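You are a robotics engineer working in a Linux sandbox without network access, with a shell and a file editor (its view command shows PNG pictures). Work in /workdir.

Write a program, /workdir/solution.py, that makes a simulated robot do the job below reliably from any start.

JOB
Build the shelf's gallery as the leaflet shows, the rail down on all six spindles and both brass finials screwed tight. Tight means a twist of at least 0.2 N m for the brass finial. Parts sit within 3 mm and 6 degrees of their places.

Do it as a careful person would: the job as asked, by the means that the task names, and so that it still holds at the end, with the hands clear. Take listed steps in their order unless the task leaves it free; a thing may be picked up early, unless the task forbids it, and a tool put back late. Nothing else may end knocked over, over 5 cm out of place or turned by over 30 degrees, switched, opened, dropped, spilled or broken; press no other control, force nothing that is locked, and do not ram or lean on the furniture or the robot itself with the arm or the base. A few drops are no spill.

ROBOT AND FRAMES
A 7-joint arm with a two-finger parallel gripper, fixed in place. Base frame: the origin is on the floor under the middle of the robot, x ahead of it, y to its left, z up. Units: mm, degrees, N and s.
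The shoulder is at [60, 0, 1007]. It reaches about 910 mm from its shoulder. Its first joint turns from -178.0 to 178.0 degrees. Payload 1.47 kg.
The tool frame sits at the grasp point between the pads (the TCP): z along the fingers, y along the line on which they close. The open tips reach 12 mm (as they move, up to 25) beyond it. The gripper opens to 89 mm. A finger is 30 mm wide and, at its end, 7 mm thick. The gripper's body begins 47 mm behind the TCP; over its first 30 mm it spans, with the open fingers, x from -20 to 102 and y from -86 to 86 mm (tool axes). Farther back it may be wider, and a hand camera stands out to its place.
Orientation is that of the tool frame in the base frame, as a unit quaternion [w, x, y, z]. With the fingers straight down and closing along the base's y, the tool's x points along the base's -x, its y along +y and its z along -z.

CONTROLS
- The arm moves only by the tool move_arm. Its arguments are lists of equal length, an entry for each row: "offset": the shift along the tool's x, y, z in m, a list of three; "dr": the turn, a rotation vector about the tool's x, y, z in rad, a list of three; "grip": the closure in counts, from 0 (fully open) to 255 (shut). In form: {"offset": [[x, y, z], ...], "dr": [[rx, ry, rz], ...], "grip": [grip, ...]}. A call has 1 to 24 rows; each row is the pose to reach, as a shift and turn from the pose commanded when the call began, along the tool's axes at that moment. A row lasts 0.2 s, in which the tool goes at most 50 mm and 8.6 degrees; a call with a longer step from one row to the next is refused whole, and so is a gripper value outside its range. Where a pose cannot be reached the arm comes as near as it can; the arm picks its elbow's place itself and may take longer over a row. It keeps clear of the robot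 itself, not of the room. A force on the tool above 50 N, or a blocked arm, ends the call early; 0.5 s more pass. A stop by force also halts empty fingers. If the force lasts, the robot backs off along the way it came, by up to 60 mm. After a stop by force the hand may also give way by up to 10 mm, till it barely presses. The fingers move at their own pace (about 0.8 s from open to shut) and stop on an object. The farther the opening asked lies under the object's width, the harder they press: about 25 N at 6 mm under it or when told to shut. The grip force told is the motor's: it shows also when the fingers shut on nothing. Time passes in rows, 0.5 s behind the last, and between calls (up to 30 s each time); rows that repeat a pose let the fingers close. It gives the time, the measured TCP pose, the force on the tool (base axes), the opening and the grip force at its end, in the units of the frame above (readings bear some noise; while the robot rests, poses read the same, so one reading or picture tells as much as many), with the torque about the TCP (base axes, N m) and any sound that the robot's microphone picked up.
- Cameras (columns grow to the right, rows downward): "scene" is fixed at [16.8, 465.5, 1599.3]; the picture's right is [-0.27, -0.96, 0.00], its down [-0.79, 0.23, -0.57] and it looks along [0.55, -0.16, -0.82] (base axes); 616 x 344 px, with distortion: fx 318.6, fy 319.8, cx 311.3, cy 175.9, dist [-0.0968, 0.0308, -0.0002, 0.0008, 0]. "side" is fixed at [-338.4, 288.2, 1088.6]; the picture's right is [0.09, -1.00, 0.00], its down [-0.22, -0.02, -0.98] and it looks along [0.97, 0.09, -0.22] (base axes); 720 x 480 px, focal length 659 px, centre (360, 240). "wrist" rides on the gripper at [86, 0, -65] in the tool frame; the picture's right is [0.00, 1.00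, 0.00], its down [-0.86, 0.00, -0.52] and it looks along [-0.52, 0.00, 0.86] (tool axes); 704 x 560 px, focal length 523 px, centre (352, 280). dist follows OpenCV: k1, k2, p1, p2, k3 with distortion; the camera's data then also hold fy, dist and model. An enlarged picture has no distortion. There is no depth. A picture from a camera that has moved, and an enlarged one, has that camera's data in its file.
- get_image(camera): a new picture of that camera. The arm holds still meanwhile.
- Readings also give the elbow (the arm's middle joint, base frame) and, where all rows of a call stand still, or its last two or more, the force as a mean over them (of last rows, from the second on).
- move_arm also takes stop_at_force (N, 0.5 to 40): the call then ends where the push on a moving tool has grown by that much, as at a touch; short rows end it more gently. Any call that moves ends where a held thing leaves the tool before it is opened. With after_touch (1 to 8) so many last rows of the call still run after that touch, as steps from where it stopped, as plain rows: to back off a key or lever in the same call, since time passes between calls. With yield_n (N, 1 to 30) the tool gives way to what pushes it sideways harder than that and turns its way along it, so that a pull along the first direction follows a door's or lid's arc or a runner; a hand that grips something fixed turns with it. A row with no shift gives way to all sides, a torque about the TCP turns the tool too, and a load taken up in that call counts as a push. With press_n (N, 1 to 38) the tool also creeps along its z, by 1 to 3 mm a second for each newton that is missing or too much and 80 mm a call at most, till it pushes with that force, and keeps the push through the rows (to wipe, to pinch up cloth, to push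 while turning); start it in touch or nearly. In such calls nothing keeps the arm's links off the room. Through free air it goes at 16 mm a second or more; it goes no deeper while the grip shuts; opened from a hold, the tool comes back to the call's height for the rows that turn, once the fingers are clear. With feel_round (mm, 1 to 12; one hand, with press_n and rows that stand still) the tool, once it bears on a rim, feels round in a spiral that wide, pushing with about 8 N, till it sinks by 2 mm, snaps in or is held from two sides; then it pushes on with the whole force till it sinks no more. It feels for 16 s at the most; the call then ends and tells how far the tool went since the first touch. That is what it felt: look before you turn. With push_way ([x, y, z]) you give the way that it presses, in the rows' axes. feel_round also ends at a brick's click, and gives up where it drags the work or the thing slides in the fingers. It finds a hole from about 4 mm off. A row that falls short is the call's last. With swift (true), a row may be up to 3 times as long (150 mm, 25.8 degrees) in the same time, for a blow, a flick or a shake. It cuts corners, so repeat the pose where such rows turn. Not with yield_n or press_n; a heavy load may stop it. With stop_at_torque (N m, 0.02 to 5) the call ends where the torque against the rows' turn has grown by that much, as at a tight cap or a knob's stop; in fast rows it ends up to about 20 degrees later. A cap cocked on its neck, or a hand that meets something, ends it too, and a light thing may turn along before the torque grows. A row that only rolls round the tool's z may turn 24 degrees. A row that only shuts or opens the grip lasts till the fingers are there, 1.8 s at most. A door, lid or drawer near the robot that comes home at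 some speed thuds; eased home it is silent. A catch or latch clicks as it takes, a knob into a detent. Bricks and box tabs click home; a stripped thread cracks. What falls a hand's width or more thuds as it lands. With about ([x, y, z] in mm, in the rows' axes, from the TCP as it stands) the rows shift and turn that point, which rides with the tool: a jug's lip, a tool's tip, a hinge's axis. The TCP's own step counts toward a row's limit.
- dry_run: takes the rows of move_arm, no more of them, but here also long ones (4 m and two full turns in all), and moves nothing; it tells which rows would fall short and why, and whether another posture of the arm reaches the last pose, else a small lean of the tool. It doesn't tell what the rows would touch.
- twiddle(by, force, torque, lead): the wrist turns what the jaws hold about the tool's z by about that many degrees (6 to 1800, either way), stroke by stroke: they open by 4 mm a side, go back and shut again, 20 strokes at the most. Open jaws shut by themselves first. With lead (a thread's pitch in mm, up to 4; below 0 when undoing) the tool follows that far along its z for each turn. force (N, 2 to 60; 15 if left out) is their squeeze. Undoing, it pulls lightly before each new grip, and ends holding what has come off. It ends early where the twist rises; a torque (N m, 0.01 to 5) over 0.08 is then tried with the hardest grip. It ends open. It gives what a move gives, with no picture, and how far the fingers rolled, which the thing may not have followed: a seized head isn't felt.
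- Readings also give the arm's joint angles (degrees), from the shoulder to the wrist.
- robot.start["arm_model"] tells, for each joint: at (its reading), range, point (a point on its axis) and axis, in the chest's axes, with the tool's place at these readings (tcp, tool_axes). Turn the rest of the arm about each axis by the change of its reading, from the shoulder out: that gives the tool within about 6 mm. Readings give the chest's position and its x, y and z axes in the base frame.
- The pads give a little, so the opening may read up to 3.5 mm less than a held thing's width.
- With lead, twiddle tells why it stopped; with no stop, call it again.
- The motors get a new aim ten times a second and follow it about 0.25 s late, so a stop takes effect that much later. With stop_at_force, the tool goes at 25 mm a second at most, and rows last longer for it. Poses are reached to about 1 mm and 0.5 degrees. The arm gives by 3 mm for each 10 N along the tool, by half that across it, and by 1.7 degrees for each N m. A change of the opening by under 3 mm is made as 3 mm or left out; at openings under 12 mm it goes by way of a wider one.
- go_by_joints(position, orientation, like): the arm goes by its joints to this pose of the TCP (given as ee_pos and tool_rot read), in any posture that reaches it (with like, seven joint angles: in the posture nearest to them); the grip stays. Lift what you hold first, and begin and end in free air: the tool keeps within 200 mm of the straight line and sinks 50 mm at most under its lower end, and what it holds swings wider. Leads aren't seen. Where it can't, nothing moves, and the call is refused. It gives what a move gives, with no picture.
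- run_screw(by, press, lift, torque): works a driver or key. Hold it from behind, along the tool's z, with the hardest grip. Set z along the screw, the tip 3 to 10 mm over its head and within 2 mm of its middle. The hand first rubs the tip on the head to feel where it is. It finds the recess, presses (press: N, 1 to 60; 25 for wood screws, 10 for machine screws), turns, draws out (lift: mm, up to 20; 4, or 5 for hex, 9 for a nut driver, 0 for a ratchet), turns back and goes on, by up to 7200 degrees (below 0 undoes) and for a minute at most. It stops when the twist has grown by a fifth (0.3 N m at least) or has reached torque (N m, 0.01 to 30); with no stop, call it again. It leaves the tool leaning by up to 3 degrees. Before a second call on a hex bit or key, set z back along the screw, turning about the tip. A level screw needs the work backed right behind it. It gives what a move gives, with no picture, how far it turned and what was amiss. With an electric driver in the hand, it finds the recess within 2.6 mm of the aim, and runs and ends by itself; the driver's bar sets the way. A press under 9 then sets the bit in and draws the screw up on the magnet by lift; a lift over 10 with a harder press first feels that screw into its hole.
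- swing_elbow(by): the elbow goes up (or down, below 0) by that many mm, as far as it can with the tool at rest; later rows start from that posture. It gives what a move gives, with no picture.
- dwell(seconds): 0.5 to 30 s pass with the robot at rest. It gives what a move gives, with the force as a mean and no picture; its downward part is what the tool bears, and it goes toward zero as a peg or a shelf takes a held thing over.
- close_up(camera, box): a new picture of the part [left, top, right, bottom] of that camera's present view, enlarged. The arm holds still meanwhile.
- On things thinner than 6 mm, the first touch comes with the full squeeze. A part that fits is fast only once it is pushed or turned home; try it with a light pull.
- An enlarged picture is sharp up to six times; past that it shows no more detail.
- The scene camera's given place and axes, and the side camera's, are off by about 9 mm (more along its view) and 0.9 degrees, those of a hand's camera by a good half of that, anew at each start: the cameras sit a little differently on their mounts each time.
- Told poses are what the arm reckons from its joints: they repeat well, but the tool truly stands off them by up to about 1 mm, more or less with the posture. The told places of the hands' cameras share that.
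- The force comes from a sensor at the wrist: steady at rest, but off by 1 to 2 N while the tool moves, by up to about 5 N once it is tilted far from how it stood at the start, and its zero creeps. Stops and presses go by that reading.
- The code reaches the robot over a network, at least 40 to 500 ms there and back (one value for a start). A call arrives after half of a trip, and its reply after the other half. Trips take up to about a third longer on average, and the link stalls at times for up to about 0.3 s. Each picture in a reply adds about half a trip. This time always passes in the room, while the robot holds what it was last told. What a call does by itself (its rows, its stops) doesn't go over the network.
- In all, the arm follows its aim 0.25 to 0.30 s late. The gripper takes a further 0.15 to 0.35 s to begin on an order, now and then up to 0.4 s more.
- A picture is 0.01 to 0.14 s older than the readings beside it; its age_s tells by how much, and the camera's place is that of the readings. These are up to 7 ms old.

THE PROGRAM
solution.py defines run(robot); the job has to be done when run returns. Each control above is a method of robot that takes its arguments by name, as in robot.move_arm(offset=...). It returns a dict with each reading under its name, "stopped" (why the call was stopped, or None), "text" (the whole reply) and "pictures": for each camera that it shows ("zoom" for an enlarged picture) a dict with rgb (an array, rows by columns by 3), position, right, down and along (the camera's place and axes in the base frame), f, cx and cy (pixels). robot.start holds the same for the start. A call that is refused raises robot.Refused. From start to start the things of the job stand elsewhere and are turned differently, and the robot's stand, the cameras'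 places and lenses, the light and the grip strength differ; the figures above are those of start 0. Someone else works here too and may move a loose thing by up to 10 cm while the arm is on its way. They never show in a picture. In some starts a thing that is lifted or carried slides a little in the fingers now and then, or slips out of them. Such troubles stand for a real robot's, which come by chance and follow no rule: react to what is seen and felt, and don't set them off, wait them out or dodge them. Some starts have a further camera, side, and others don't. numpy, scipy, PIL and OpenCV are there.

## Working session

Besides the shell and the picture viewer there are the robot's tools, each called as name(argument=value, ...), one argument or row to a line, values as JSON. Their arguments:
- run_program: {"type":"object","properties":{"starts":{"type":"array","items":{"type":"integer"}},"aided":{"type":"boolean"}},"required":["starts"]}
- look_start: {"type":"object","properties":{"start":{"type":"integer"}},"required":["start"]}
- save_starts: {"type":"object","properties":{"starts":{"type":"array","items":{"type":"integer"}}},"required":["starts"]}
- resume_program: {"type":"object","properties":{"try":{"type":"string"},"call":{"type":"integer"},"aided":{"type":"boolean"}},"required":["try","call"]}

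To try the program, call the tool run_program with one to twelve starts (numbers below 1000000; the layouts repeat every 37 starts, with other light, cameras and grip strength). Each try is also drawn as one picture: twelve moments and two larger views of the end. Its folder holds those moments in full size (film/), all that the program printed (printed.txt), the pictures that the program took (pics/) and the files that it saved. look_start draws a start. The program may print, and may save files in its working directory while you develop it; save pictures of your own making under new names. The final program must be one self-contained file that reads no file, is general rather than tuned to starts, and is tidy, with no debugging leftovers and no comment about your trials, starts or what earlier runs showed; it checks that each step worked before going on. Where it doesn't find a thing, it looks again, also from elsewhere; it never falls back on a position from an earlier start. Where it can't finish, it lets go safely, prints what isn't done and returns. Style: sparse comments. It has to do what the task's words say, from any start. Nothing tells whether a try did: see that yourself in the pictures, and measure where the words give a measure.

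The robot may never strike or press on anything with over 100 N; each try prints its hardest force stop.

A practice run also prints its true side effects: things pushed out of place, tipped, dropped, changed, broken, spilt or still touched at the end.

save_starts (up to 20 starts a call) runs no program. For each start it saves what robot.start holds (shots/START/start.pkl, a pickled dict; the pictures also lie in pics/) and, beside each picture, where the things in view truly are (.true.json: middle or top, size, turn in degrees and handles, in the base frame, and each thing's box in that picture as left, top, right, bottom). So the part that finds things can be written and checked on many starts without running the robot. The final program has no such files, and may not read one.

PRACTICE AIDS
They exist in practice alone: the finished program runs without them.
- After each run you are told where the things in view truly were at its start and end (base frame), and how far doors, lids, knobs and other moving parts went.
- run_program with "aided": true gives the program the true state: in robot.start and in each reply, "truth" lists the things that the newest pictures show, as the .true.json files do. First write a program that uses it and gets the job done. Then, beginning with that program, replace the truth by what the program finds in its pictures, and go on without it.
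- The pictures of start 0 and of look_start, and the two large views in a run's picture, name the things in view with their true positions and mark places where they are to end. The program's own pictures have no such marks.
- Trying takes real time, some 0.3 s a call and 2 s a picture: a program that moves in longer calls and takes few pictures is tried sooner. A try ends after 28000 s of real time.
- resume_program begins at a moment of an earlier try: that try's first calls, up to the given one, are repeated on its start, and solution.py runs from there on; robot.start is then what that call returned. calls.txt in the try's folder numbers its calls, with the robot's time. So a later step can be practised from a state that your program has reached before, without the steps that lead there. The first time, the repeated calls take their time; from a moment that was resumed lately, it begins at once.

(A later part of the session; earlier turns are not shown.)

```bash
cd /workdir && cat src/e_arm.py src/d_space.py
```

```text
class Trouble(Exception):
    """A step didn't work; the caller looks again and retries."""


def downward(p, camera_bearing, tilt=0):
    """A tool pose with the fingers down and the camera toward a bearing; tilt raises the camera's side."""
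    x = heading(camera_bearing)
    return pose(np.column_stack([x, np.cross(x, UP), -UP]) @ turn([0, 1, 0], tilt), p)


class Arm:
    FULL = 88.8

    def __init__(self, robot, space):
        self.robot, self.space = robot, space
        self.model = Kinematics(robot.start)
        self.lens = Lens()
        self.load = None
        self.read(robot.start)
        self.aim = self.pose.copy()
        self.counts = self.counts_for(self.opening)

    def read(self, reply):
        w, x, y, z = reply['tool_rot']
        self.pose = pose(Rotation.from_quat([x, y, z, w]).as_matrix(), reply['ee_pos'])
        self.q = np.array(reply['joint angles'], float)
        self.opening = float(reply['width'])
        self.force, self.torque = np.array(reply['wrist_force']), np.array(reply['ft_torque'])
        self.stopped = reply.get('stopped') or ''
        self.text = reply['text']

    def counts_for(self, opening):
        return int(np.clip(round((self.FULL - opening) / 0.3483), 0, 255))

    def look(self):
        return View(self.robot.get_image(camera='wrist')['pictures']['wrist'], self.lens, self.opening, self.load)

    def rows(self, poses, counts=None, **options):
        """Runs through the poses; returns whether the call ran to its end."""
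        counts = counts or [self.counts] * len(poses)
        steps = [inv(self.aim) @ T for T in poses]
        self.read(self.robot.move_arm(offset=[(D[:3, 3] / 1000).tolist() for D in steps],
                                      dr=[rotvec(D[:3, :3]).tolist() for D in steps], grip=counts, **options))
        self.counts = counts[-1]
        miss, twist = gap(self.pose, poses[-1])
        short = max(gap(self.aim, poses[-1])) > 0.01 and (miss > 2.5 + 0.35 * norm(self.force) or twist > 2 + 2 * norm(self.torque))
        if 'press_n' in options or 'yield_n' in options:
            self.settle()
        elif self.stopped or short:
            path = [self.aim] + list(poses)
            path = [blend(A, B, t) for A, B in zip(path, path[1:]) for t in np.linspace(0, 1, 21)]
            self.settle()
            nearest = min(path, key=lambda T: np.dot(gap(T, self.aim), (1, 1)))
            if np.dot(gap(nearest, self.aim), (1, 1)) < 2.5:
                self.aim = nearest
            self.stopped = self.stopped or 'fell short' * (miss > 6 or twist > 4)
        else:
            self.aim = poses[-1].copy()
        return not self.stopped

    def settle(self):
        """Takes the commanded pose from the readings, allowing for how far the arm gives."""
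        z = self.pose[:3, 2]
        push = self.force if norm(self.force) > 3 else np.zeros(3)
        self.aim = shifted(self.pose, -0.15 * (push + (push @ z) * z))

    def line(self, T, step=25, **options):
        distance, twist = gap(self.aim, T)
        n = max(1, math.ceil(distance / step), math.ceil(twist / 7))
        return self.follow([blend(self.aim, T, (i + 1) / n) for i in range(n)], **options)

    def follow(self, poses, **options):
        return all(self.rows(poses[i:i + 24], **options) for i in range(0, len(poses), 24))

    def touch(self, T, force=4.0, gently=10):
        """Goes toward T, slowly over the last millimetres; returns whether it met something on the way."""
        distance, twist = gap(self.aim, T)
        gently = min(gently, distance)
        left = np.concatenate([np.linspace(distance, gently, math.ceil((distance - gently) / 5) + 1)[1:],
                               np.linspace(gently, 0, max(math.ceil(gently / 1.5), math.ceil(twist / 7)) + 1)[1:]])
        if self.follow([blend(T, self.aim, d / max(distance, 1e-6)) for d in left], stop_at_force=force):
            return False
        if 'force' not in self.stopped:
            raise Trouble('the arm was stopped: ' + self.stopped)
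        return True

    def go(self, T, step=25):
        if not self.line(T, step):
            raise Trouble('the arm was stopped: ' + self.stopped)

    def press(self, **options):
        """Pushes down lightly and gives way sideways, so that a chamfer can guide what is held."""
        self.rows([self.aim] * 10, press_n=6, push_way=(-self.aim[2, :3]).tolist(), **(options or {'yield_n': 1}))

    def twiddle(self, by, **options):
        self.read(self.robot.twiddle(by=by, **options))
        self.settle()
        self.counts = self.counts_for(self.opening)

    def open_to(self, opening):
        if self.counts != self.counts_for(opening):
            self.rows([self.aim] * 2, [self.counts_for(opening)] * 2)

    def strain(self, q):
        """How awkward postures are."""
        q = np.atleast_2d(q)
        over = np.maximum(np.abs(q - [0, 20, 0, 95, 0, 55, 0]) - [95, 60, 40, 55, 70, 65, 125], 0)
        return 0.3 * np.abs(q[:, 2]) + 0.1 * np.abs(q[:, 4]) + over @ [4, 1, 1, 3, 1, 1.5, 1.5]

    def posture(self, T, near=None, fine=False):
        """The best posture for a pose and its cost, or None."""
        Q = self.model.postures(T, np.arange(-172, 173, 1.0 if fine else 4.0))
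        Q = Q[(Q[:, 3] > 30) & (np.abs(Q[:, 2]) < 110) & (np.abs(Q[:, 4]) < 120) & (Q[:, 5] > -50)]
        if not len(Q):
            return None, math.inf
        cost = self.strain(Q)
        rank = cost if near is None else 0.3 * cost + np.abs(Q - near).sum(1)
        return Q[np.argmin(rank)], cost[np.argmin(rank)]

    def reachable(self, poses):
        """The cost of passing through the poses in one posture."""
        q, worst = self.posture(poses[0])
        for T in poses[1:]:
            if q is None:
                break
            last, (q, cost) = q, self.posture(T, q)
            worst = math.inf if q is None or np.abs(q - last).max() > 50 else max(worst, cost)
        return worst

    def lowest(self, T, opening=None):
        """The height of the hand's lowest point: with the given opening, or as it is and with its load."""
        points = hand_corners(opening or self.opening)
        if opening is None and self.load is not None:
            points = np.vstack([points, self.load])
        return (points @ T[2, :3]).min() + T[2, 3]

    def raised(self, q, height):
        T = self.model.frames(q)[0, -1]
        rise = height - self.lowest(T)
        if rise < 5:
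            return q
        for back in (0, 30, 70, 130):
            up, _ = self.posture(shifted(T, rise * UP - back * unit(flat(T[:3, 3] - self.model.shoulder))), q, True)
            if up is not None:
                return up
        return q

    def room(self, a, b, margin):
        """Whether the straight way in joint angles from a to b stays clear."""
        ends = self.model.frames(np.array([a, b]))[:, -1]
        distance, twist = gap(*ends)
        n = int(distance / 15 + twist / (3 if self.load is not None else 7) + np.abs(a - b).max() / 10) + 2
        clear = [self.space.hand_clearance(T, self.opening, load=self.load) for T in ends]
        for t, F in zip(np.linspace(0, 1, n), self.model.frames(np.linspace(a, b, n))):
            need = min(margin, clear[0] - 2 + 0.2 * t * distance, clear[1] - 2 + 0.2 * (1 - t) * distance)
            if self.space.hand_clearance(F[-1], self.opening, load=self.load) < need or self.space.arm_clearance(F) < 0:
                return False
        return True

    def route(self, goal):
        ends = self.model.frames(np.array([self.q, goal]))[:, -1]
        distance, twist = gap(*ends)
        if distance < 70 and np.abs(goal - self.q).max() < 50 and self.room(self.q, goal, 12):
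            return [goal]
        heights = (115, 150, 200, 290) if self.load is None else (55, 70, 85, 100, 120, 150, 200, 290)
        stages = {}
        # The lowest way that is clear; a degree of lift at the shoulder raises its middle by about 15 mm.
        for height, lift in sorted(box(heights, (0, 3, 7, 15, 30), [0])[:, :2].tolist(), key=lambda o: o[0] + 16 * o[1]):
            if height not in stages:
                a, b = (self.raised(q, self.space.table + height) for q in (self.q, goal))
                stages[height] = [a, b] if self.room(self.q, a, 12) and self.room(b, goal, 12) else []
            way = stages[height]
            if way and lift:
                way = [way[0], np.mean(way, 0) - [0, lift, 0, 0, 0, lift, 0], way[1]]
            if way and all(self.room(a, b, 12) for a, b in zip(way, way[1:])):
                return way + [goal]
        raise Trouble('no clear way for the arm')

    def by_joints(self, q, T=None):
        """Goes straight in joint angles to a posture; returns False if the robot declines."""
        T = self.model.frames(q)[0, -1] if T is None else T
        x, y, z, w = Rotation.from_matrix(T[:3, :3]).as_quat()
        try:
            self.read(self.robot.go_by_joints(position=T[:3, 3].tolist(), orientation=[w, x, y, z], like=q.tolist()))
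        except self.robot.Refused:
            return False
        self.aim = T.copy()
        if self.stopped or gap(self.pose, T)[0] > 4:
            self.settle()
            raise Trouble('the arm was stopped: ' + self.stopped)
        return True

    def leg(self, a, b, T=None):
        """Goes from posture a to b; where the joints can't, the tool takes the same way by rows."""
        if np.abs(self.q - a).max() < 10 or self.room(self.q, b, 12):
            if self.by_joints(b, T) or self.by_joints((self.q + b) / 2) and self.by_joints(b, T):
                return
            a = self.q
        way = list(self.model.frames(np.linspace(a, b, int(np.abs(b - a).max() / 20) + 2))[1:, -1])
        for P in way if T is None else way[:-1] + [T]:
            self.go(P)

    def rise(self, height):
        self.leg(self.q, self.raised(self.q, self.space.table + height))

    def travel(self, T):
        """Goes to a pose through free air, over the things on the table."""
        goal, _ = self.posture(T, fine=True)
        if goal is None:
            raise Trouble('out of reach')
        last = self.q
        for q in self.route(goal)[:-1]:
            if np.abs(q - last).max() > 1 and np.abs(q - goal).max() > 1e-6:
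                self.leg(last, q)
                last = q
        self.leg(last, goal, T)

    def aimed(self, P, distance, camera_bearing, tilt):
        """The tool pose from which the camera has P in the middle of its picture."""
        T = downward(np.zeros(3), camera_bearing, tilt)
        return shifted(T, P - apply(T @ CAMERA @ self.lens.mount, [0, -0.06 * distance, distance]))

    def viewpoint(self, points, distance, skip=(), apart=(), side=None):
        """A pose to see the points from: at an angle to the eyes in apart, or as near to a given side as may be."""
        P = points.mean(0)
        options = []
        for swing in range(-180, 180, 20):
            for tilt in (-20, -5, 10, 25, 40, 55, 65):
                for far in (distance, distance * 1.35):
                    T = self.aimed(P, far, bearing(self.aim[:3, 0]) + swing, tilt)
                    eye = apply(T, CAMERA[:3, 3])
                    cost = abs(angle(eye - P, UP) - 30) if side is None else 2 * angle(eye - P, side)
                    cost += 0.1 * abs(swing) + (far - distance) / 4 + sum(3 * max(0, 38 - angle(eye - P, e - P)) for e in apart)
                    options.append((cost, T, eye))
        best, least = None, math.inf
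        for cost, T, eye in sorted(options, key=lambda o: o[0]):
            if cost >= least:
                break
            cost += 0.5 * self.posture(T)[1]
            if cost < least and self.space.hand_clearance(T, self.opening, load=self.load) > 20:
                cost += 150 * self.space.hidden(eye, points, skip).mean()
                if cost < least:
                    best, least = T, cost
        if best is None:
            raise Trouble('no place to look from')
        return best


def hand_boxes(opening):
    """The hand as boxes in tool axes, one side of its mirror plane: lows and highs."""
    y, z = opening / 2, tip_reach(opening)
    boxes = np.array([
        (-15.2, y, z - 42, 15.2, y + 7, z), (-8.5, y, z - 42, 8.5, y + 14, z - 7),
        (-16, y, z - 72, 16, y + 21, z - 38), (-13, y, z - 90, 13, y + 37, z - 51), (-10, y, z - 100, 10, y + 54, z - 62),
        (-29, -55, -80, 29, 55, -45), (-36, -56, -115, 36, 56, -80), (-44, -54, -190, 44, 54, -115),
        (-64, -22, -133, -30, 22, -82), (70, -25, -111, 119, 25, -59), (30, -13, -145, 92, 13, -88)])
    return boxes[:, :3], boxes[:, 3:]


@lru_cache(64)
def hand_corners(opening):
    low, high = hand_boxes(opening)
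    corners = np.concatenate([np.where(k, high, low) for k in box((0, 1), (0, 1), (0, 1))])
    return np.vstack([corners, corners * [1, -1, 1]])


def box_distance(points, low, high):
    d = np.maximum(low - points, points - high)
    return np.linalg.norm(np.maximum(d, 0), axis=-1) + np.minimum(d.max(-1), 0)


def box_edges(corners, step):
    low, high = corners.min(0), corners.max(0)
    spans = [np.linspace(a, b, int((b - a) / step) + 2) for a, b in zip(low, high)]
    return np.vstack([box(*[spans[k] if k == axis else (low[k], high[k]) for k in range(3)]) for axis in range(3)])


class Solid:
    """An obstacle: a box, given by its corners, or else points on its outside."""

    def __init__(self, T, points):
        self.bounds = (points.min(0), points.max(0)) if len(points) == 8 else None
        self.points = apply(T, box_edges(points, 5) if self.bounds else points)
        self.back = inv(T)
        self.middle = (self.points.min(0) + self.points.max(0)) / 2
        self.radius = np.linalg.norm(self.points - self.middle, axis=1).max()

    def distance(self, points):
        if self.bounds:
            return box_distance(apply(self.back, points), *self.bounds)
        return cdist(points, self.points).min(1)


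class Space:
    """The table's height and the things on it, for keeping the arm clear."""

    def __init__(self, table):
        self.table = table
        self.solids = {}

    def near(self, P, reach, skip=()):
        return [s for name, s in self.solids.items() if name not in skip and norm(s.middle - P) < s.radius + reach]

    def hand_clearance(self, T, opening, skip=(), load=None):
        low, high = hand_boxes(opening)
        corners = apply(T, hand_corners(opening))
        least = corners[:, 2].min() - self.table
        solids = self.near(apply(T, [0, 0, -60]), 190, skip)
        if solids and least > -1:
            points = apply(inv(T), np.vstack([s.points for s in solids]))
            points[:, 1] = np.abs(points[:, 1])
            points = points[np.all((points > low.min(0) - 30) & (points < high.max(0) + 30), 1)]
            least = min([least, box_distance(points[:, None], low, high).min(initial=30)]
                        + [s.distance(corners).min() for s in solids if s.bounds])
        if load is not None:
            least = min(least, self.load_clearance(apply(T, load), skip))
        return least

    def load_clearance(self, points, skip=()):
        middle = points.mean(0)
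        solids = self.near(middle, np.linalg.norm(points - middle, axis=1).max() + 30, skip)
        return min([points[:, 2].min() - self.table] + [s.distance(points).min() for s in solids])

    def arm_clearance(self, frames):
        elbow, wrist, flange = frames[3, :3, 3], frames[5, :3, 3], apply(frames[6], [0, 0, -200])
        bend = wrist - 180 * frames[4, :3, 2]
        points = np.vstack([np.linspace(elbow, bend, 3), np.linspace(bend, wrist, 4), np.linspace(wrist, flange, 3)])
        boxes = [s for s in self.near(wrist, 400) if s.bounds]
        return min([points[:, 2].min() - self.table - 45] + [s.distance(points).min() for s in boxes]) - 62

    def hidden(self, eye, points, skip=()):
        """Which of the points lie behind another thing, seen from eye."""
        out = np.zeros(len(points), bool)
        rays = unit(points - eye)
        far = np.linalg.norm(points - eye, axis=1)
        for s in self.near(points.mean(0), 200, skip):
            if not s.bounds:
                along = rays @ (s.points - eye).T
                off = np.sum((s.points - eye) ** 2, 1) - along ** 2
                out |= np.any((off < 9) & (along < far[:, None] - 3), 1)
            else:
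                o, d = apply(s.back, eye), rays @ s.back[:3, :3].T + 1e-9
                a, b = (s.bounds[0] - o) / d, (s.bounds[1] - o) / d
                enter, leave = np.minimum(a, b).max(1), np.maximum(a, b).min(1)
                out |= (leave - enter > 2) & (enter < far - 4)
        return out
```

```bash
cd /workdir && cat src/h_plan.py src/c_kinds.py
```

```text
HOVER = 55
# Where a part's middle lies on the pads (across them, and back from the tips), and the cost of that.
PADS = [(0, 9, 0), (0, 6, 8), (6, 7, 6), (-6, 7, 6), (9, 5, 16), (-9, 5, 16), (11, 3.5, 30), (-11, 3.5, 30)]
PITCHES = [0] + [sign * deg for deg in (12, 22, 30, 36, 42, 48, 54, 60, 66, 76, 90, 105, 120, 143, 165) for sign in (1, -1)]
SLIGHT_PITCHES = [deg for deg in PITCHES if abs(deg) < 70]
HEADINGS = [turn(UP, deg) for deg in range(0, 360, 15)]


def cheapest(options, rest, slack=8):
    """The best of (cost, option) pairs, where rest(option) gives the rest of the cost and a result."""
    best, least = None, math.inf
    for cost, option in sorted(options, key=lambda o: o[0]):
        if cost + slack >= least:
            break
        more, result = rest(option)
        if cost + more < least:
            best, least = result, cost + more
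    return least, best


def way_up(tool):
    """The steepest direction in the plane of the pads."""
    return unit(UP - (UP @ tool[:3, 1]) * tool[:3, 1])


def holding(kind, pitch, x=0, depth=9):
    """The pose in the tool of a turned part whose head leans toward the camera by pitch."""
    axis = turn([0, 1, 0], -pitch) @ -UP
    return pose(frame(axis, np.array([0.0, 1, 0])), [x, 0, tip_reach(2 * kind.radius) - depth])


def openings(width):
    return [min(width + spare, Arm.FULL) for spare in (14, 9, 6)]


def resting(kind, tilt, spot):
    return pose(turn([0, 1, 0], tilt), spot + kind.resting_height(abs(tilt)) * UP)


class Grasp:
    """The tool's pose on a thing, the opening to come with, the thing's pose in the tool and its width there."""

    def __init__(self, tool, opening, hold, width):
        self.tool, self.opening, self.hold, self.width = tool, opening, hold, width


class Planner:
    """Chooses how to take things and set them down so that the hand stays clear and within reach."""

    def __init__(self, scene):
        self.scene, self.arm, self.space = scene, scene.arm, scene.space
        self.failed = []

    def mistrust(self, tool):
        """The cost of grasps like those that have failed."""
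        return sum(35 * (norm(T[:3, 3] - tool[:3, 3]) < 35 and abs(T[:3, 1] @ tool[:3, 1]) > 0.9) for T in self.failed)

    def passage(self, tool, openings, skip=(), rise=HOVER):
        """The cost of coming down to a pose, and the best of the openings for it."""
        poses = [shifted(tool, d * way_up(tool)) for d in np.linspace(0, rise, int(rise / 14) + 1)]
        clear, best = 0.8, None
        for opening in openings:
            least = math.inf
            for T in poses:
                least = min(least, self.space.hand_clearance(T, opening, skip))
                if least < clear:
                    break
            else:
                clear, best = least + 0.3, opening
            if least < -6 or clear > 4:
                break
        q = best and self.arm.posture(tool)[0]
        if q is None or self.space.arm_clearance(self.arm.model.frames(q)[0]) < 0:
            return math.inf, None
        return 10 * max(0, 3 - clear) + max(0, 7 - clear) + self.arm.reachable([poses[-1], tool]), best

    def lean_cost(self, tool):
        """A first guess at how awkward a pose is; endless if it is plainly impossible."""
        lean = angle(tool[:3, 2], -UP)
        wrist = norm(apply(tool, [0, 0, -247]) - self.arm.model.shoulder)
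        if lean > 80 or wrist > 700:
            return math.inf
        swing = angle(flat(tool[:3, 0]), flat(tool[:3, 3] - self.arm.model.shoulder))
        return 0.3 * lean + 0.05 * swing + 0.3 * max(0, wrist - 630) + 0.6 * abs(90 - angle(tool[:3, 1], UP))

    def setting(self, hold, targets, width, skip=(), rise=HOVER, free=True):
        """The cost and the best pose for a held thing; targets are (cost, pose), and may be free to turn about the vertical."""
        options = []
        for cost, target in targets:
            if self.arm.lowest(target @ inv(hold), width + 7) > self.space.table:
                outward = unit(flat(target[:3, 3] - self.arm.model.shoulder))
                for R in HEADINGS if free else HEADINGS[:1]:
                    T = turned(target, R, target[:3, 3])
                    # A lying part is easiest to stand up with its head toward the robot.
                    awry = 30 * free * (T[:3, 2] @ outward + norm(T[:2, 2]))
                    options.append((cost + awry + self.lean_cost(T @ inv(hold)), T))
        return cheapest([o for o in options if o[0] < math.inf],
                        lambda T: (self.passage(T @ inv(hold), [width + 7], skip, rise)[0], T))

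    def grasp(self, part, targets, pitches, rise=HOVER, skews=(0,), pads=PADS):
        """The cost and the best grasp of a turned part for bringing it to one of the targets."""
        kind, standing = part.kind, abs(part.axis[2]) > 0.94
        # With its head toward the camera, a part's lean in the fingers is hard to measure.
        holds = [(cost + 0.35 * min(abs(pitch), 66) + 10 * (30 < pitch < 66), holding(kind, pitch, x, depth))
                 for pitch in pitches for x, depth, cost in pads]
        leans = range(0, 180, 15) if standing else (0, 8, -8, 16, -16, 24, -24)
        options = []
        for axis in [part.axis] if standing or not kind.reversible else [part.axis, -part.axis]:
            level = frame(axis, across(axis) if standing else np.cross(UP, axis))
            for roll, skew in [(deg + half, skew) for skew in skews for deg in ((0,) if skew else leans) for half in (0, 180)]:
                T = pose(level @ turn(UP, roll), part.centre)
                askew = turned(T, turn(UP, skew), part.centre)
                for i, (cost, hold) in enumerate(holds):
                    tool = askew @ inv(hold)
                    if tool[2, 2] < -0.3:
                        options.append((cost + 40 * bool(skew) + self.lean_cost(tool) + self.mistrust(tool), (tool, T, (i, skew))))
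        settings = {}

        def rest(option):
            tool, T, key = option
            width = np.ptp(kind.whole[0]) + 1 if key[1] else 2 * kind.radius
            if settings.get(key) == math.inf or self.arm.lowest(tool, 2 * kind.radius) < self.space.table + 0.8:
                return math.inf, None
            cost, opening = self.passage(tool, openings(width))
            if cost < math.inf and key not in settings:
                settings[key] = self.setting(inv(tool) @ T, targets, width, [part], rise)[0]
            return cost + settings.get(key, 0), Grasp(tool, opening, inv(tool) @ T, width)

        return cheapest([o for o in options if o[0] < math.inf], rest, 20)

    def rail_grasp(self, targets, least_depth):
        """The cost and the best grasp of the rail, from above, for bringing it to one of the targets."""
        rail, options = self.scene.rail, []
        for roll in range(0, 360, 90):
            _, y, z = (RAIL @ turn([1, 0, 0], roll).T).max(0)
            for x, depth, half in box((0, 25, -25, 55, -55), [d for d in (14, 11, 8, 6, 4.5) if d >= least_depth], (0, 180)):
                hold = pose(turn([0, 1, 0], 180) @ turn(UP, half) @ turn([1, 0, 0], roll), [x, 0, tip_reach(2 * y) - depth + z])
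                tool = rail @ inv(hold)
                if tool[2, 2] < -0.55:
                    options.append((300 / depth + 0.5 * abs(x) + self.lean_cost(tool) + self.mistrust(tool), (hold, 2 * y)))

        def rest(option):
            hold, width = option
            cost, opening = self.passage(rail @ inv(hold), openings(width))
            if cost < math.inf:
                cost += self.setting(hold, targets, width, ['rail'], free=False)[0]
            return cost, Grasp(rail @ inv(hold), opening, hold, width)

        return cheapest([o for o in options if o[0] < math.inf], rest)

    def either_end(self, targets, rail):
        """The rail's targets both ways round, with the cost of turning it that far."""
        return [(cost + 0.2 * angle(T[:3, 0], rail[:3, 0]), T) for cost, target in targets for T in (target, slid(target, [0, 0, 0, 180]))]

    def beds(self, rail):
        """Where to set down a rail that lies badly; the further it then falls toward right side up, the lower the cost.

        Leaning by 42 degrees it falls flat. From upside down it is first tipped onto its side,
        lying across the shelf's edge so that the lower finger has room.
        """
        scene = self.scene
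        levels = [(0, shifted(T, BARS[0][:, 2].max() * UP)) for corners, T in scene.boards if corners is RAIL_BOARD]
        levels.append((25, slid(scene.shelf, [0, 55, 0, 0])))
        options = [(cost + more, T, roll) for cost, T in levels
                   for more, roll in ((0, 0), (60, 42), (60, -42), (90, 50), (90, -50), (500, 90), (500, -90), (600, 180))]
        for x, y, deg in box((0, 80, -80), (SHELF[:, 1].min() + 22, SHELF[:, 1].max() - 22), (90, 70, 110, 50, 130)):
            options += [(150 + 15 * (roll - 120), slid(scene.shelf, [x, y, 0, deg]), sign * roll) for roll in (120, 123) for sign in (1, -1)]
        targets = []
        for cost, level, roll in options:
            if abs(roll) < angle(rail[:3, 2], UP) + 20:
                R = turn([1, 0, 0], roll)
                T = pose(R, -(RAIL @ R.T)[:, 2].min() * UP)
                room = apply(T, box_edges(RAIL, 8)) * [1.02, 2.2, 1] + 3 * UP
                if self.space.load_clearance(apply(level, room), ['rail']) > 2:
                    targets.append((cost, level @ T))
        return self.either_end(targets, rail)

    def spots(self, near, skip=(), count=5):
        """Free places on the table and the shelf where a small part may be set down, each with a cost."""
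        scene, shoulder = self.scene, flat(self.arm.model.shoulder)
        middle = bearing(scene.shelf[:3, 3] - shoulder)
        places = [shoulder + r * heading(middle + d) + self.space.table * UP for r in range(420, 661, 30) for d in range(-54, 55, 3)]
        places = [P for P in places if within(scene.top, P) > 50] + list(apply(scene.shelf, box(range(-160, 161, 40), [60], [0])))
        rated = []
        for P in places:
            solids = self.space.near(P, 130, skip)
            low = min([s.distance(P[None] + 5 * UP)[0] for s in solids if s.points[:, 2].max() > P[2] + 2], default=130)
            high = min([s.distance(P[None] + 40 * UP)[0] for s in solids if s.points[:, 2].max() > P[2] + 30], default=130)
            if low > 28:
                reach = 0.1 * abs(norm(flat(P) - shoulder) - 520) + 0.03 * norm(P - near)
                rated.append((0.3 * max(0, 110 - high) + 0.4 * max(0, 55 - low) + reach, P))
        chosen = []
        for cost, P in sorted(rated, key=lambda r: r[0]):
            if len(chosen) < count and all(norm(P - Q) > 70 for _, Q in chosen):
                chosen.append((cost, P))
        return chosen


class RodSearch:
    """How likely it is that the rail fits the rods at each shift and turn from where the pictures put it."""
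    CATCH = 1.4

    def __init__(self):
        spans = np.arange(-7, 7.1, 0.5), np.arange(-5, 5.1, 0.5), [0], np.arange(-1, 1.01, 0.1)
        self.moves = np.stack(np.meshgrid(*spans, indexing='ij'), -1).reshape(len(spans[0]), len(spans[1]), -1, 4)
        self.ends = self.moves[..., None, :2] + np.radians(self.moves[..., None, 3:]) * SLOTS[::7, 1::-1]
        self.odds = (1 + np.sum((self.moves / [3, 3, 1, 0.5]) ** 2, -1)) ** -3

    def guess(self):
        return self.moves.reshape(-1, 4)[np.argmax(gaussian_filter(self.odds, 1.4, mode='constant'))]

    def learn(self, rail, missed):
        off = np.linalg.norm(self.ends - (apply(rail, SLOTS[::7]) - SLOTS[::7])[:, :2], axis=-1)
        passing = 0.05 + 0.9 * ramp(-off, -self.CATCH - 0.5, -self.CATCH + 0.5)
        self.odds = self.odds * np.where(missed, 1 - passing, passing).prod(-1)


class Kind:
    """A turned part: its colour, its painted profile as (z, radius), and the tilts in which it lies at rest."""

    def __init__(self, name, tint, profile, tilts, pegs=()):
        self.name, self.tint, self.profile, self.tilts = name, tint, profile, tilts
        self.pieces, self.rough = lathe(profile), lathe(profile, 16)
        self.foot, self.head = profile[0][0], profile[-1][0]
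        self.radius = max(r for _, r in profile)
        self.pegged = bool(pegs)
        self.reversible = profile[0][1] == profile[-1][1]
        whole = [(-z, r) for z, r in pegs[::-1]] + list(profile) + list(pegs)
        self.whole = np.array(whole).T
        heights = np.union1d(self.whole[0], np.arange(whole[0][0], whole[-1][0], 4.0))
        self.points = np.vstack([ring(np.interp(z, *self.whole), z, 14) for z in heights])
        slopes = np.degrees(np.arctan2(*np.diff(profile, axis=0).T[::-1]))
        bends = np.abs(np.diff(np.concatenate([[90], slopes, [-90]])))
        self.rings = np.vstack([ring(r, z, int(4 * r)) for (z, r), bend in zip(profile, bends) if bend > 38])

    def resting_height(self, tilt):
        return -min(z * math.cos(math.radians(tilt)) - r * math.sin(math.radians(tilt)) for z, r in self.profile)

    def contour(self, view, T):
        return [(*outline(view, T, self.pieces, max(1.0, 2.5 / view.scale(T[:3, 3]))), self.tint)]

    def creases(self, view, T):
        """The sharp rings, which show in any light."""
        rays = unit(apply(inv(T), view.eye) - self.rings)
        probes = self.rings[:, None] + rays[:, None] * np.geomspace(0.6, 40, 16)[:, None]
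        buried = np.linalg.norm(probes[..., :2], axis=2) < np.interp(probes[..., 2], *self.whole, 0, 0) - 0.05
        points = self.rings[~buried.any(1) & view.inside(view.project(apply(T, self.rings)), 4)]
        along = view.project(apply(T, points + 0.01 * np.cross(UP, points))) - view.project(apply(T, points))
        return [(points, unit(along)[:, ::-1] * [1, -1], None)]


SPINDLE = mirrored([(5.1, 7.95), (14.6, 4.65), (18.05, 6.55), (21.7, 4.3), (23.5, 7.5), (28.5, 7.5)])
PEGS = [(28.6, 3), (34, 3), (36.5, 1.5)]
WHITE = Kind('white spindle', 'white', SPINDLE, (90,), PEGS)
GREEN = Kind('green spindle', 'green', SPINDLE, (90,), PEGS)
POST = Kind('post', 'green', mirrored([(5.4, 11.5), (9.55, 8.6), (13.5, 10.55), (17.5, 8.55), (20.55, 12), (28.5, 12)]), (90,))
FINIAL = Kind('finial', 'brass', [(-18.65, 9), (-16.7, 9), (-13.7, 5.9), (-8.4, 7.8), (-4.85, 12.4), (4.7, 12.3), (12.35, 1.9)], (76, 92, 143))

# The shelf's frame lies on its top, in the middle of the row, with y toward its free side.
ROW = [POST, WHITE, GREEN, WHITE, WHITE, GREEN, WHITE, POST]
SLOTS = box((np.arange(8) - 3.5) * 52, [0], [0])
SHELF_HEIGHT, BOARD_HEIGHT, HOLE_RADIUS, RAIL_LEVEL = 22, 9, 3.3, 57
SHELF = box((-210, 210), (-25, 95), (-SHELF_HEIGHT, 0))
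ROD = Kind('rod', 'brass', [(0, 3), (78.9, 3), (80, 1.9)], ())
RAIL = box((-200, 200), (-11, 11), (-6.5, 6.5))
SPINDLE_BOARD = box((-75, 75), (-100, 100), (-BOARD_HEIGHT, 0))
HOLDERS = np.array([[-35, -55, 10], [35, -55, 10], [-35, 5, 10]])
HOLDER = box((-15, 15), (-15, 15), (-10, 0))
RAIL_BOARD = box((-150, 150), (-35, 35), (-BOARD_HEIGHT, 0))
BARS = [box((x - 3, x + 3), (-25, 25), (0, 8)) for x in (-105, 105)]
# The leaflet's frame lies on the table, in the middle of its front edge; the sheet leans back.
LEAFLET = box((-210, 210), (0, 193), (0, 3))
SHEET = box((-213, 213), (-6, 3), (0, 300))
SHEET_LEAN = pose(turn([1, 0, 0], -28), [0, 0, 0])
```

```bash
cd /workdir && cat src/g_scene.py
```

```text
class Scene:
    """Where the things are, kept up to date from wrist pictures, and how far the gallery is built."""

    def __init__(self, arm):
        self.arm, self.space = arm, arm.space
        self.shelf = self.rail = self.leaflet = self.top = None
        self.parts, self.boards, self.doubts = [], [], []
        self.surveys = 0
        self.seated, self.capped, self.railed = set(), set(), False

    def slot(self, k, height=0):
        return self.shelf @ pose(np.eye(3), SLOTS[k] + height * UP)

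    def place_of(self, k):
        """Where the middle of the spindle or post of a slot belongs."""
        return self.slot(k, -ROW[k].foot)

    def rail_place(self):
        return shifted(self.shelf, (RAIL_LEVEL + RAIL[:, 2].max()) * UP)

    def finial_place(self, k):
        return self.slot(k, RAIL_LEVEL + np.ptp(RAIL[:, 2]) - FINIAL.foot)

    def doubted(self, part):
        return any(norm(flat(part.centre - P)) < 30 for P in self.doubts)

    def lacks(self):
        """Whether something that is still needed has not been found."""
        needed = [ROW[k] for k in range(len(ROW)) if k not in self.seated] + [FINIAL] * (2 - len(self.capped))
        found = [part.kind for part in self.parts if not self.doubted(part)]
        return any(found.count(kind) < needed.count(kind) for kind in needed) or (self.rail is None and not self.railed)

    def fixtures(self):
        """Name, pose and shape of all but the loose turned parts; a shape is a box's corners or a kind."""
        out = [('shelf', self.shelf, SHELF)] + [(('rod', k), self.slot(k), ROD) for k in (0, 7)]
        out += [(('seated', k), self.place_of(k), ROW[k]) for k in self.seated]
        out += [(('finial', k), self.finial_place(k), FINIAL) for k in self.capped]
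        if self.railed or self.rail is not None:
            out.append(('rail', self.rail_place() if self.railed else self.rail, RAIL))
        if self.leaflet is not None:
            out += [('leaflet', self.leaflet, LEAFLET), ('sheet', self.leaflet @ SHEET_LEAN, SHEET)]
        for i, (corners, T) in enumerate(self.boards):
            blocks = BARS if corners is RAIL_BOARD else [HOLDER + p for p in HOLDERS]
            out += [(('board', i, j), T, block) for j, block in enumerate([corners] + blocks)]
        return out

    def furnish(self):
        things = self.fixtures() + [(part, part.pose, part.kind) for part in self.parts]
        self.space.solids = {name: Solid(T, shape.points if isinstance(shape, Kind) else shape) for name, T, shape in things}

    def sweep(self, middle, stations):
        """Pictures from high up, wherever the arm can go; a station is a radius and a bearing from middle."""
        views = []
        for radius, offset in stations:
            P = flat(self.arm.model.shoulder) + radius * heading(middle + offset) + self.space.table * UP
            if self.top is None or within(self.top, P) > -40:
                with suppress(Trouble):
                    self.arm.travel(self.arm.aimed(P, 450, middle + offset, 35 if radius > 600 else 25))
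                views.append(self.arm.look())
        return views

    def overview(self, wide=False):
        stations = [(490, d) for d in (-38, -13, 13, 38)] + [(690, d) for d in (46, 23, 0, -23, -46)]
        if wide:
            stations = ([(530, d) for d in (-65, -45, -25, 0, 25, 45, 65)] + [(730, d) for d in (68, 52, 36, 18, -18, -36, -52, -68)]
                        + [(400, d) for d in (-40, 0, 40)])
        aside = (0, 5, -5, 9, -9)[self.surveys % 5]
        self.surveys += 1
        return self.sweep(bearing(self.shelf[:3, 3] - self.arm.model.shoulder) + aside, stations)

    def begin(self):
        """Finds the shelf, learns the camera's mount and the table's height on it, and finds the rest."""
        arm, lens = self.arm, self.arm.lens
        camera = arm.robot.start['pictures']['scene']
        eye, ray = np.array(camera['position']), np.array(camera['along'])
        middle = bearing(eye + ray * (self.space.table - eye[2]) / ray[2] - arm.model.shoulder)
        arm.rise(320)
        views = []
        for station in [(radius, d) for radius in (530, 690) for d in (10, -10, 30, -30, 50, -50, 75, -75)]:
            views += self.sweep(middle, [station])
            self.shelf, score = find_row(views, self.space.table + SHELF_HEIGHT, (), False)
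            if score > 0.8:
                break
        else:
            raise Trouble('the shelf is nowhere to be seen')
        wide = self.overview()
        self.shelf, _ = find_row(wide, self.shelf[2, 3], (), False)
        strip = apply(self.shelf, box(range(-160, 161, 8), (-14, 14), [0]))
        lens.pine = np.median(np.vstack([lookup(v.logs, v.project(strip))[v.sees(strip)] for v in wide]), 0)
        for view in wide:
            view.adopt(lens)
        self.leaflet = find_leaflet(Plan(wide, self.space.table), self.space.table, self.shelf)
        self.furnish()
        close = []
        out = bearing(self.shelf[:3, 1] * np.sign(self.shelf[:3, 1] @ (self.shelf[:3, 3] - arm.model.shoulder)))
        for x, swing, tilt in ((0, -90, 0), (-100, 0, 0), (0, 0, 35), (100, 0, 0), (0, 90, 0)):
            arm.travel(arm.aimed(self.shelf[:3, 3] + x * heading(out + 90), 270, out + swing, tilt))
            close.append(arm.look())
        mount, row, error = calibrate(close, self.shelf)
        if error > 1.2:
            raise Trouble('the pictures of the shelf do not agree')
        lens.mount = mount
        self.space.table = row[2, 3] - SHELF_HEIGHT
        for view in wide + close:
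            view.adopt(lens)
        self.shelf = max((slid(row, [0, 0, 0, deg]) for deg in (0, 180)), key=lambda T: fit_block(close, T, SHELF, 'pine', (2, 1))[1])
        self.top = find_table(Plan(wide, self.space.table), self.space.table)
        self.take_stock(wide)

    def survey(self, wide=False):
        """Looks over the whole table again."""
        views = self.overview(wide)
        if not self.track_shelf(views):
            before = self.shelf
            row, _ = find_row(views, self.space.table + SHELF_HEIGHT, self.seated, self.railed)
            self.shelf, self.space.solids = row if row[:3, 0] @ before[:3, 0] > 0 else slid(row, [0, 0, 0, 180]), {}
            if not self.track_shelf(views):
                self.shelf = before
                self.furnish()
                raise Trouble('the shelf is not to be found')
        self.audit(views)
        self.take_stock(views)

    def take_stock(self, views):
        table = self.space.table
        plan = Plan(views, table)
        self.leaflet = find_leaflet(plan, table, self.shelf)
        taken = plan.cover(self.shelf, SHELF) | (1 - plan.cover(np.eye(4), np.column_stack([self.top, np.zeros(4)])))
        if self.leaflet is not None:
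            taken |= plan.cover(self.leaflet, LEAFLET * [1.3, 2, 1])
        self.rail = None
        if not self.railed:
            rough = max((plan.match(rail_pattern(plan, z), z, range(180)) for z in table + np.array([10, 28, 95])), key=lambda m: m[1])
            rail, share = fit_rail(views, rough[0])
            self.rail = rail if rough[1] > 0.5 and share > 0.5 else None
        self.boards = find_boards(plan, table, taken, 0 * taken if self.rail is None else plan.cover(self.rail, RAIL * [1, 1.3, 1]))
        self.find_loose(views)
        self.boards = [(corners, T if corners is RAIL_BOARD else self.board_way(views, T)) for corners, T in self.boards]
        self.furnish()

    def board_way(self, views, T):
        """A spindle board's pose, turned so that its holders are where spindles stand or holes show."""
        def signs(T):
            holes = apply(T, HOLDERS)
            standing = sum(any(norm(flat(p.centre - P)) < 8 and p.kind.pegged for p in self.parts) for P in holes)
            dark = [lookup(cv2.dilate(v.spots(v.scale(P)), np.ones((7, 7))), v.project(P)) for v in views for P in holes if v.sees(P)]
            return standing + 3 * np.mean(dark or [0])
        return max((T, slid(T, [0, 0, 0, 180])), key=signs)

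    def find_loose(self, views):
        """Renews the loose parts that the pictures cover."""
        known = [(T, shape.rough if isinstance(shape, Kind) else [shape]) for name, T, shape in self.fixtures()
                 if name != 'shelf' and name[0] != 'board']
        found = find_parts(views, known, self.space.table, self.top)

        def same(a, b):
            return norm(a.centre - b.centre) < 18 and a.kind.tint == b.kind.tint

        def covered(part):
            points, itself = apply(part.pose, part.kind.points[::9]), [p for p in self.parts if same(p, part)]
            return sum(v.sees(points).all() and self.space.hidden(v.eye, points, itself).mean() < 0.3 for v in views) >= 2

        def gone(part):
            if any(norm(part.centre - T[:3, 3]) < 10 for T, _ in known) or any(same(part, new) and covered(new) for new in found):
                return True
            return covered(part) and fit_part(views, part, (2, 1.2), (1, 1, 1, 3, 3), self.space)[1] < 0.65

        kept = [old for old in self.parts if not gone(old)]
        self.parts = kept + [new for new in found if not any(same(old, new) for old in kept) and (covered(new) or len(views) > 4)]
        self.furnish()

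    def shelf_contour(self, view, T):
        """The shelf's top with its free holes and rods; once the rail is on, what stands under it as well."""
        free = [SLOTS[k] for k in range(1, 7) if k not in self.seated]
        contour = [(*outline(view, T, [SHELF[1::2]], 5), 'pine'), hole_contour(view, T, free, HOLE_RADIUS)]
        for k in {0, 7} - self.capped:
            foot = RAIL_LEVEL + 13 if self.railed else RAIL_LEVEL if k in self.seated else 0
            points, normals = outline(view, T, [p + SLOTS[k] for p in ROD.pieces], 2)
            contour.append((points[points[:, 2] > foot + 1], normals[points[:, 2] > foot + 1], 'brass'))
        contour = visible(view, T, contour, self.space, ['shelf', ('rod', 0), ('rod', 7)])
        for k, kind in enumerate(ROW if self.railed else ()):
            part = (*outline(view, T, [p + SLOTS[k] - kind.foot * UP for p in kind.rough], 4), kind.tint)
            contour += visible(view, T, [part], self.space, ['shelf', ('rod', k), ('seated', k)])
        return contour

    def track_shelf(self, views):
        """Refines the shelf's pose; False if it isn't near where it was."""
        start = pose(self.shelf[:3, :3], [*self.shelf[:2, 3], self.space.table + SHELF_HEIGHT])
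        best, most = None, 0.3
        for along in (0, 5, -5):
            T, share = fit(lambda x: slid(start, x + [along, 0, 0, 0]), (3, 3, 0.5, 0.7), views, self.shelf_contour, (4, 2, 1, 0.7))
            if share > most:
                best, most = T, share + 0.04
        if best is not None:
            self.shelf = best
            self.furnish()
        return best is not None

    def standing(self, views, kind, place, skip):
        """How high over a place a part of that kind stands upright, or None."""
        part, share = fit_part(views, Part(kind, place), (4, 2, 1, 0.6), (1.5, 1.5, 4, 4, 4), self.space, skip)
        core = apply(part.pose, kind.points[np.abs(kind.points[:, 2]) < kind.head][::5] * 0.6)
        colours = [lookup(v.colour(kind.tint), v.project(core))[v.sees(core) & ~self.space.hidden(v.eye, core, skip)] for v in views]
        off = part.centre - place[:3, 3]
        if share > 0.4 and norm(off[:2]) < 5 and angle(part.axis, UP) < 6 and np.mean(np.concatenate(colours + [[0]])) > 0.4:
            return off[2]

    def is_seated(self, views, k):
        height = self.standing(views, ROW[k], self.place_of(k), [('seated', k), ('rod', k)])
        return height is not None and abs(height) < 4.5

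    def finial_height(self, views, k):
        """How far the finial on a rod stands above the rail, or None."""
        height = self.standing(views, FINIAL, shifted(self.finial_place(k), 2 * UP), [('finial', k), ('rod', k), 'rail'])
        return None if height is None else height + 2

    def audit(self, views):
        """Takes from the pictures how far the gallery is built."""
        covered = bool(self.capped)
        if len(self.seated) == len(ROW) and not covered:
            rail, share = fit(lambda x: nudged(self.rail_place(), x), (2, 1, 5, 3, 1.5, 0.3), views,
                              lambda view, T: visible(view, T, rail_contour(view, T)[:2]), (6, 3, 1.5, 0.7))
            covered = share > 0.5
            self.railed = covered and (apply(rail, RAIL) - apply(self.rail_place(), RAIL))[:, 2].max() < 3
        if not covered:
            self.railed = False
            self.seated = {k for k in range(len(ROW)) if self.is_seated(views, k)}
        self.furnish()
        if self.railed:
            self.capped = {k for k in (0, 7) if self.finial_height(views, k) is not None}
            self.furnish()

    def check_gallery(self):
        """Audits the gallery from close by, and returns the pictures."""
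        views = []
        for x in sorted((-115, 115), key=lambda x: norm(apply(self.shelf, [x, 0, 0]) - self.arm.pose[:3, 3])):
            for side in (1, -1) if not views else (-1, 1):
                points = apply(self.shelf, box(x + np.linspace(-75, 75, 4), [0], [45]))
                self.arm.travel(self.arm.viewpoint(points, 280, list(self.space.solids), side=UP + side * self.shelf[:3, 1]))
                views.append(self.arm.look())
        if not self.track_shelf(views):
            raise Trouble('the shelf is not where it was')
        self.audit(views)
        return views

    def close_views(self, points, distance, skip, count=2):
        views = []
        for _ in range(count):
            self.arm.travel(self.arm.viewpoint(points, distance, skip, [v.eye for v in views]))
            views.append(self.arm.look())
        return views

    def inspect(self, part):
        """The part as it shows from close by, with what stands round it."""
        views = self.close_views(apply(part.pose, part.kind.points[::15]), 220, [part])
        self.find_loose(views)
        near = [p for p in self.parts if p.kind is part.kind and norm(p.centre - part.centre) < 45]
        if not near:
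            self.doubts.append(part.centre)
            raise Trouble('the %s is not where it was' % part.kind.name)
        part = min(near, key=lambda p: norm(p.centre - part.centre))
        part.pose = fit_part(views, part, (1.5, 0.8, 0.5), space=self.space)[0].pose
        if angle(part.axis, UP) < 6:
            part.pose = pose(np.eye(3), part.centre)
        self.furnish()
        return part

    def inspect_rail(self):
        """Measures the rail from both sides at both ends, and turns its z away from its blind holes."""
        if self.rail is None:
            raise Trouble('the rail is nowhere to be seen')
        views = []
        ends = sorted((-130, 130), key=lambda x: norm(apply(self.rail, [x, 0, 0]) - self.arm.pose[:3, 3]))
        for x, sides in zip(ends, ((1, -1), (-1, 1))):
            for side in sides:
                points = apply(self.rail, box(x + np.linspace(-60, 60, 7), [0], [0]))
                self.arm.travel(self.arm.viewpoint(points, 260, ['rail'], side=UP + 0.7 * side * np.cross(UP, self.rail[:3, 0])))
                views.append(self.arm.look())
        rail, share = fit_rail(views, self.rail, self.space)
        if share < 0.6 or norm(rail[:3, 3] - self.rail[:3, 3]) > 15:
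            raise Trouble('the rail is not where it was')
        darkness = {1: [], -1: []}
        for view in views:
            spots = cv2.dilate(view.spots(view.scale(rail[:3, 3])), np.ones((5, 5)))
            for side in darkness:
                for P in apply(rail, SLOTS[1:-1] + [0, 0, side * 6.5]):
                    if angle(view.eye - P, side * rail[:3, 2]) < 65 and view.sees(P, 8) and not self.space.hidden(view.eye, P[None], ['rail'])[0]:
                        darkness[side].append(lookup(spots, view.project(P)))
        side = max(darkness, key=lambda s: len(darkness[s]))
        if len(darkness[side]) < 3:
            raise Trouble('the faces of the rail do not show')
        holed = np.median(darkness[side]) > 0.12
        self.rail = nudged(rail, [0, 0, 0, 180]) if holed == (side > 0) else rail
        self.furnish()
```

```bash
cd /workdir && cat lg; W=200 ./lg 035_start32 | sed -n '1,25p;165,225p'; ls runs/035_start32 runs/035_start32/film
```

```text
#!/bin/bash
# lg run [from-pattern] : compact log
cut -c1-${W:-200} /workdir/runs/$1/log.txt | grep -v "^  File\|^    *[~^]\|> \(carry\|close_on\|line_up\|let_go\|take\|inspect \)\|< \(carry\|line_up\)" | sed 's/^ *//; s/move_arm //; s/stop_at_force/sf/'
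< calibrate (T[-1.6  2.5  7.8] z[-0. -0.  1.] T[420.3 258.3 761.9] z[0. 0. 1.] 0.31)  
< fit_rail (T[413.8  54.9 760.9] z[ 0.05 -0.05  1.  ] 0.89)  21s
< take_stock None table 739.9 rail T[413.8  54.9 760.9] z[ 0.05 -0.05  1.  ] boards 3 leaflet True parts green spindle@[158.5 435.5 788.3]/1 green spindle@[628.4 -14.6 788.3]/0 post@[611.8 -99.  769.4
> handle_rail
REFUSED go_by_joints it found no way there; nothing moved [-19.16 -59.3   40.51 157.14  38.19  73.65 140.  ] [295.96 132.65 937.74] [ 40.2  -3.8   0.1 126.3   0.   57.5 -94.7]
REFUSED go_by_joints it found no way there; nothing moved [-19.16 -59.3   40.51 157.14  38.19  73.65 140.  ] [295.96 132.65 937.74] [ 11.5 -31.4  19.5 141.9  18.5  65.3  23.1]
#33 4  p [320.8 199.8 985.1] F [ 0.3  0.3 -0.1] w 88.8 
#34 4  p [312.8 189.  979.6] F [-0.5  0.4 -0.4] w 88.8 
#35 4  p [306.4 177.1 972.6] F [0.3 0.5 0. ] w 88.8 
#36 4  p [301.6 163.8 963.1] F [-0.3  0.3 -0.1] w 88.8 
#37 4  p [298.7 148.8 951. ] F [ 0.2  0.3 -0.1] w 88.8 
#38 4  p [296.7 131.9 937.6] F [0.  0.4 0.1] w 88.8 
< fit_rail (T[414.2  55.3 760.5] z[ 0.04 -0.06  1.  ] 0.91)  15s
< inspect_rail None T[414.2  55.3 760.5] z[ 0.04 -0.06  1.  ] 37s
< rail_grasp (53.87 G(psi0 lean4 x-25 z18 open36.0 w22))  
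> seat_next
< inspect white spindle@[580.   34.8 787.2]/0 share 0.87 d [ 0.   -0.01 -0.03] r [ 0.05 -0.02 -0.  ] [47, 49] 11s
< grasp (0.69 G(psi0 lean0 x0 z16 open29.9 w16))  
#50 2  p [603. 131. 885.] F [ 0.4 -0.1  0.1] w 30.0 
hover fit share 0.91 d [0.41 0.56 0.75] r [-0.18  0.38  0.  ] [54]
#55 1  p [580.6  36.  858.6] F [-0.1  0.2 -0.2] w 30.0 
#56 16 {'sf': 4.0} p [580.   35.3 804.5] F [ 0.1  0.1 -0.2] w 30.0 
#57 2  p [580.   35.3 804.7] F [0.3 0.2 0. ] w 15.1 
#58 8  p [579.7  35.4 859.2] F [ 0.1  0.3 -0.2] w 15.1 
route [65, 119, 119, 43] turn 16
#232 4  p [ 309.6  268.3 1053.8] F [ 0.3 -0.1  0.6] w 30.4 
#233 4  p [ 297.1  235.5 1023.7] F [ 0.  -0.4  0.2] w 30.4 
#234 5  p [295.  191.9 982.6] F [ 0.3 -0.1  0.7] w 30.4 
#235 5  p [297.4 131.8 937.6] F [0.7 0.  0.7] w 30.4 
< fit_rail (T[414.2  55.3 760.6] z[ 0.04 -0.06  1.  ] 0.92)  4s
< inspect_rail None T[414.2  55.3 760.6] z[ 0.04 -0.06  1.  ] 17s
< rail_grasp (54.14 G(psi0 lean4 x-25 z18 open36.0 w22))  
#243 2  p [440.  -84.5 918.4] F [ 0.3 -0.1  0.4] w 35.5 
hover fit share 1.00 d [ 0.   -0.77  0.28] r [ 0.01 -0.01  0.08] [246]
#247 1  p [429.5  34.5 831.9] F [ 0.5 -0.3  0.5] w 35.5 
#248 16 {'sf': 4.0} p [429.5  34.  776.2] F [ 0.3 -0.2  0.8] w 35.5 
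#249 2  p [429.6  34.  776.5] F [ 0.5 -0.2  0.7] w 22.1 
#250 8  p [429.2  33.9 831.9] F [ 0.2 -0.2 -0.2] w 22.1 
> mount_rail
route [55, 85, 115, 115] turn 40
#252 go_by_joints   p [445.3 180.3 875.9] F [-3.5  7.   1.4] w 0.0 the held thing left the tool; the commanded pose is now the measured one
! line_up the arm was stopped: the held thing left the tool; the commanded pose is now the measured one
! mount_rail the arm was stopped: the held thing left the tool; the commanded pose is now the measured one
! handle_rail the arm was stopped: the held thing left the tool; the commanded pose is now the measured one
PRINT looking again: the arm was stopped: the held thing left the tool; the commanded pose is now the measured one
> put_away
#253 2  p [448.5 170.2 875. ] F [ 0.2 -0.3  0.5] w 28.8 
#254 13 {'sf': 8} p [448.8 170.8 930.3] F [ 0.2 -0.2  0.4] w 28.8 
! put_away the arm was stopped: fell short
PRINT looking again: the arm was stopped: fell short
> put_away
> survey
< track_shelf True share 0.82 d [ 5.04 -0.25  0.24] r [ 0.    0.   -0.05] [256, 258, 260] 
< audit None seated [0, 1, 2, 3, 4, 5, 6, 7] railed False capped set() 
< fit_rail (T[433.9 132.4 752.3] z[ 0.48  0.37 -0.8 ] 0.98)  10s
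< take_stock None table 739.9 rail T[433.9 132.4 752.3] z[ 0.48  0.37 -0.8 ] boards 3 leaflet True parts white spindle@[ 59.1 758.1 791.2]/8 finial@[ 61.6 362.3 754. ]/74 finial@[750.6 119.8 753.1]/
> handle_rail
< track_shelf True share 0.62 d [ 0.69  0.25 -0.09] r [0.   0.   0.03] [274, 276, 278] 
< audit None seated [0, 1, 2, 3, 4, 5, 6, 7] railed False capped set() 
< fit_rail (T[434.2 132.6 751.8] z[ 0.48  0.37 -0.8 ] 0.98)  8s
< inspect_rail None T[434.2 132.6 751.8] z[-0.48 -0.37  0.8 ] 17s
< rail_grasp (inf None)  
< rail_grasp (inf None)  
! handle_rail no way to take the rail
PRINT looking again: no way to take the rail
> put_away
> survey
< track_shelf True share 0.89 d [ 4.66 -0.26 -0.05] r [ 0.    0.   -0.12] [290, 292, 294] 
< audit None seated [0, 1, 2, 3, 4, 5, 6, 7] railed False capped set() 
< fit_rail (T[433.5 132.4 751.4] z[ 0.48  0.36 -0.8 ] 0.97)  8s
< take_stock None table 739.9 rail T[433.5 132.4 751.4] z[ 0.48  0.36 -0.8 ] boards 3 leaflet True parts white spindle@[ 59.1 758.1 791.2]/8 finial@[ 61.6 362.3 754. ]/74 finial@[750.5 119.5 752.4]/
> handle_rail
< track_shelf True share 0.58 d [ 1.05  0.14 -0.22] r [0.   0.   0.09] [308, 310, 312] 
< audit None seated [0, 1, 2, 3, 4, 5, 6, 7] railed False capped set() 
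< fit_rail (T[434.1 132.7 751.7] z[ 0.48  0.37 -0.8 ] 0.98)  
< inspect_rail None T[434.1 132.7 751.7] z[-0.48 -0.37  0.8 ] 13s
< rail_grasp (inf None)  
< rail_grasp (inf None)  
! handle_rail no way to take the rail
PRINT looking again: no way to take the rail
> put_away
> survey
< track_shelf True share 0.79 d [ 4.85 -0.17  0.08] r [ 0.    0.   -0.11] [324, 326, 328] 
< audit None seated [0, 1, 2, 3, 4, 5, 6, 7] railed False capped set() 
< fit_rail (T[433.8 132.5 752.4] z[ 0.48  0.37 -0.8 ] 0.96)  6s
< take_stock None table 739.9 rail T[433.8 132.5 752.4] z[ 0.48  0.37 -0.8 ] boards 3 leaflet True parts white spindle@[ 59.1 758.1 791.2]/8 finial@[ 61.6 362.3 754. ]/74 finial@[750.7 119.6 752.4]/
runs/035_start32:
calls.txt
film
film.png
log.txt
pics
pics.pkl
printed.txt
solution.py

runs/035_start32/film:
00_0s.png
01_27s.png
02_81s.png
03_108s.png
04_152s.png
05_190s.png
06_268s.png
07_335s.png
08_464s.png
09_601s.png
10_801s.png
11_880s.png
```

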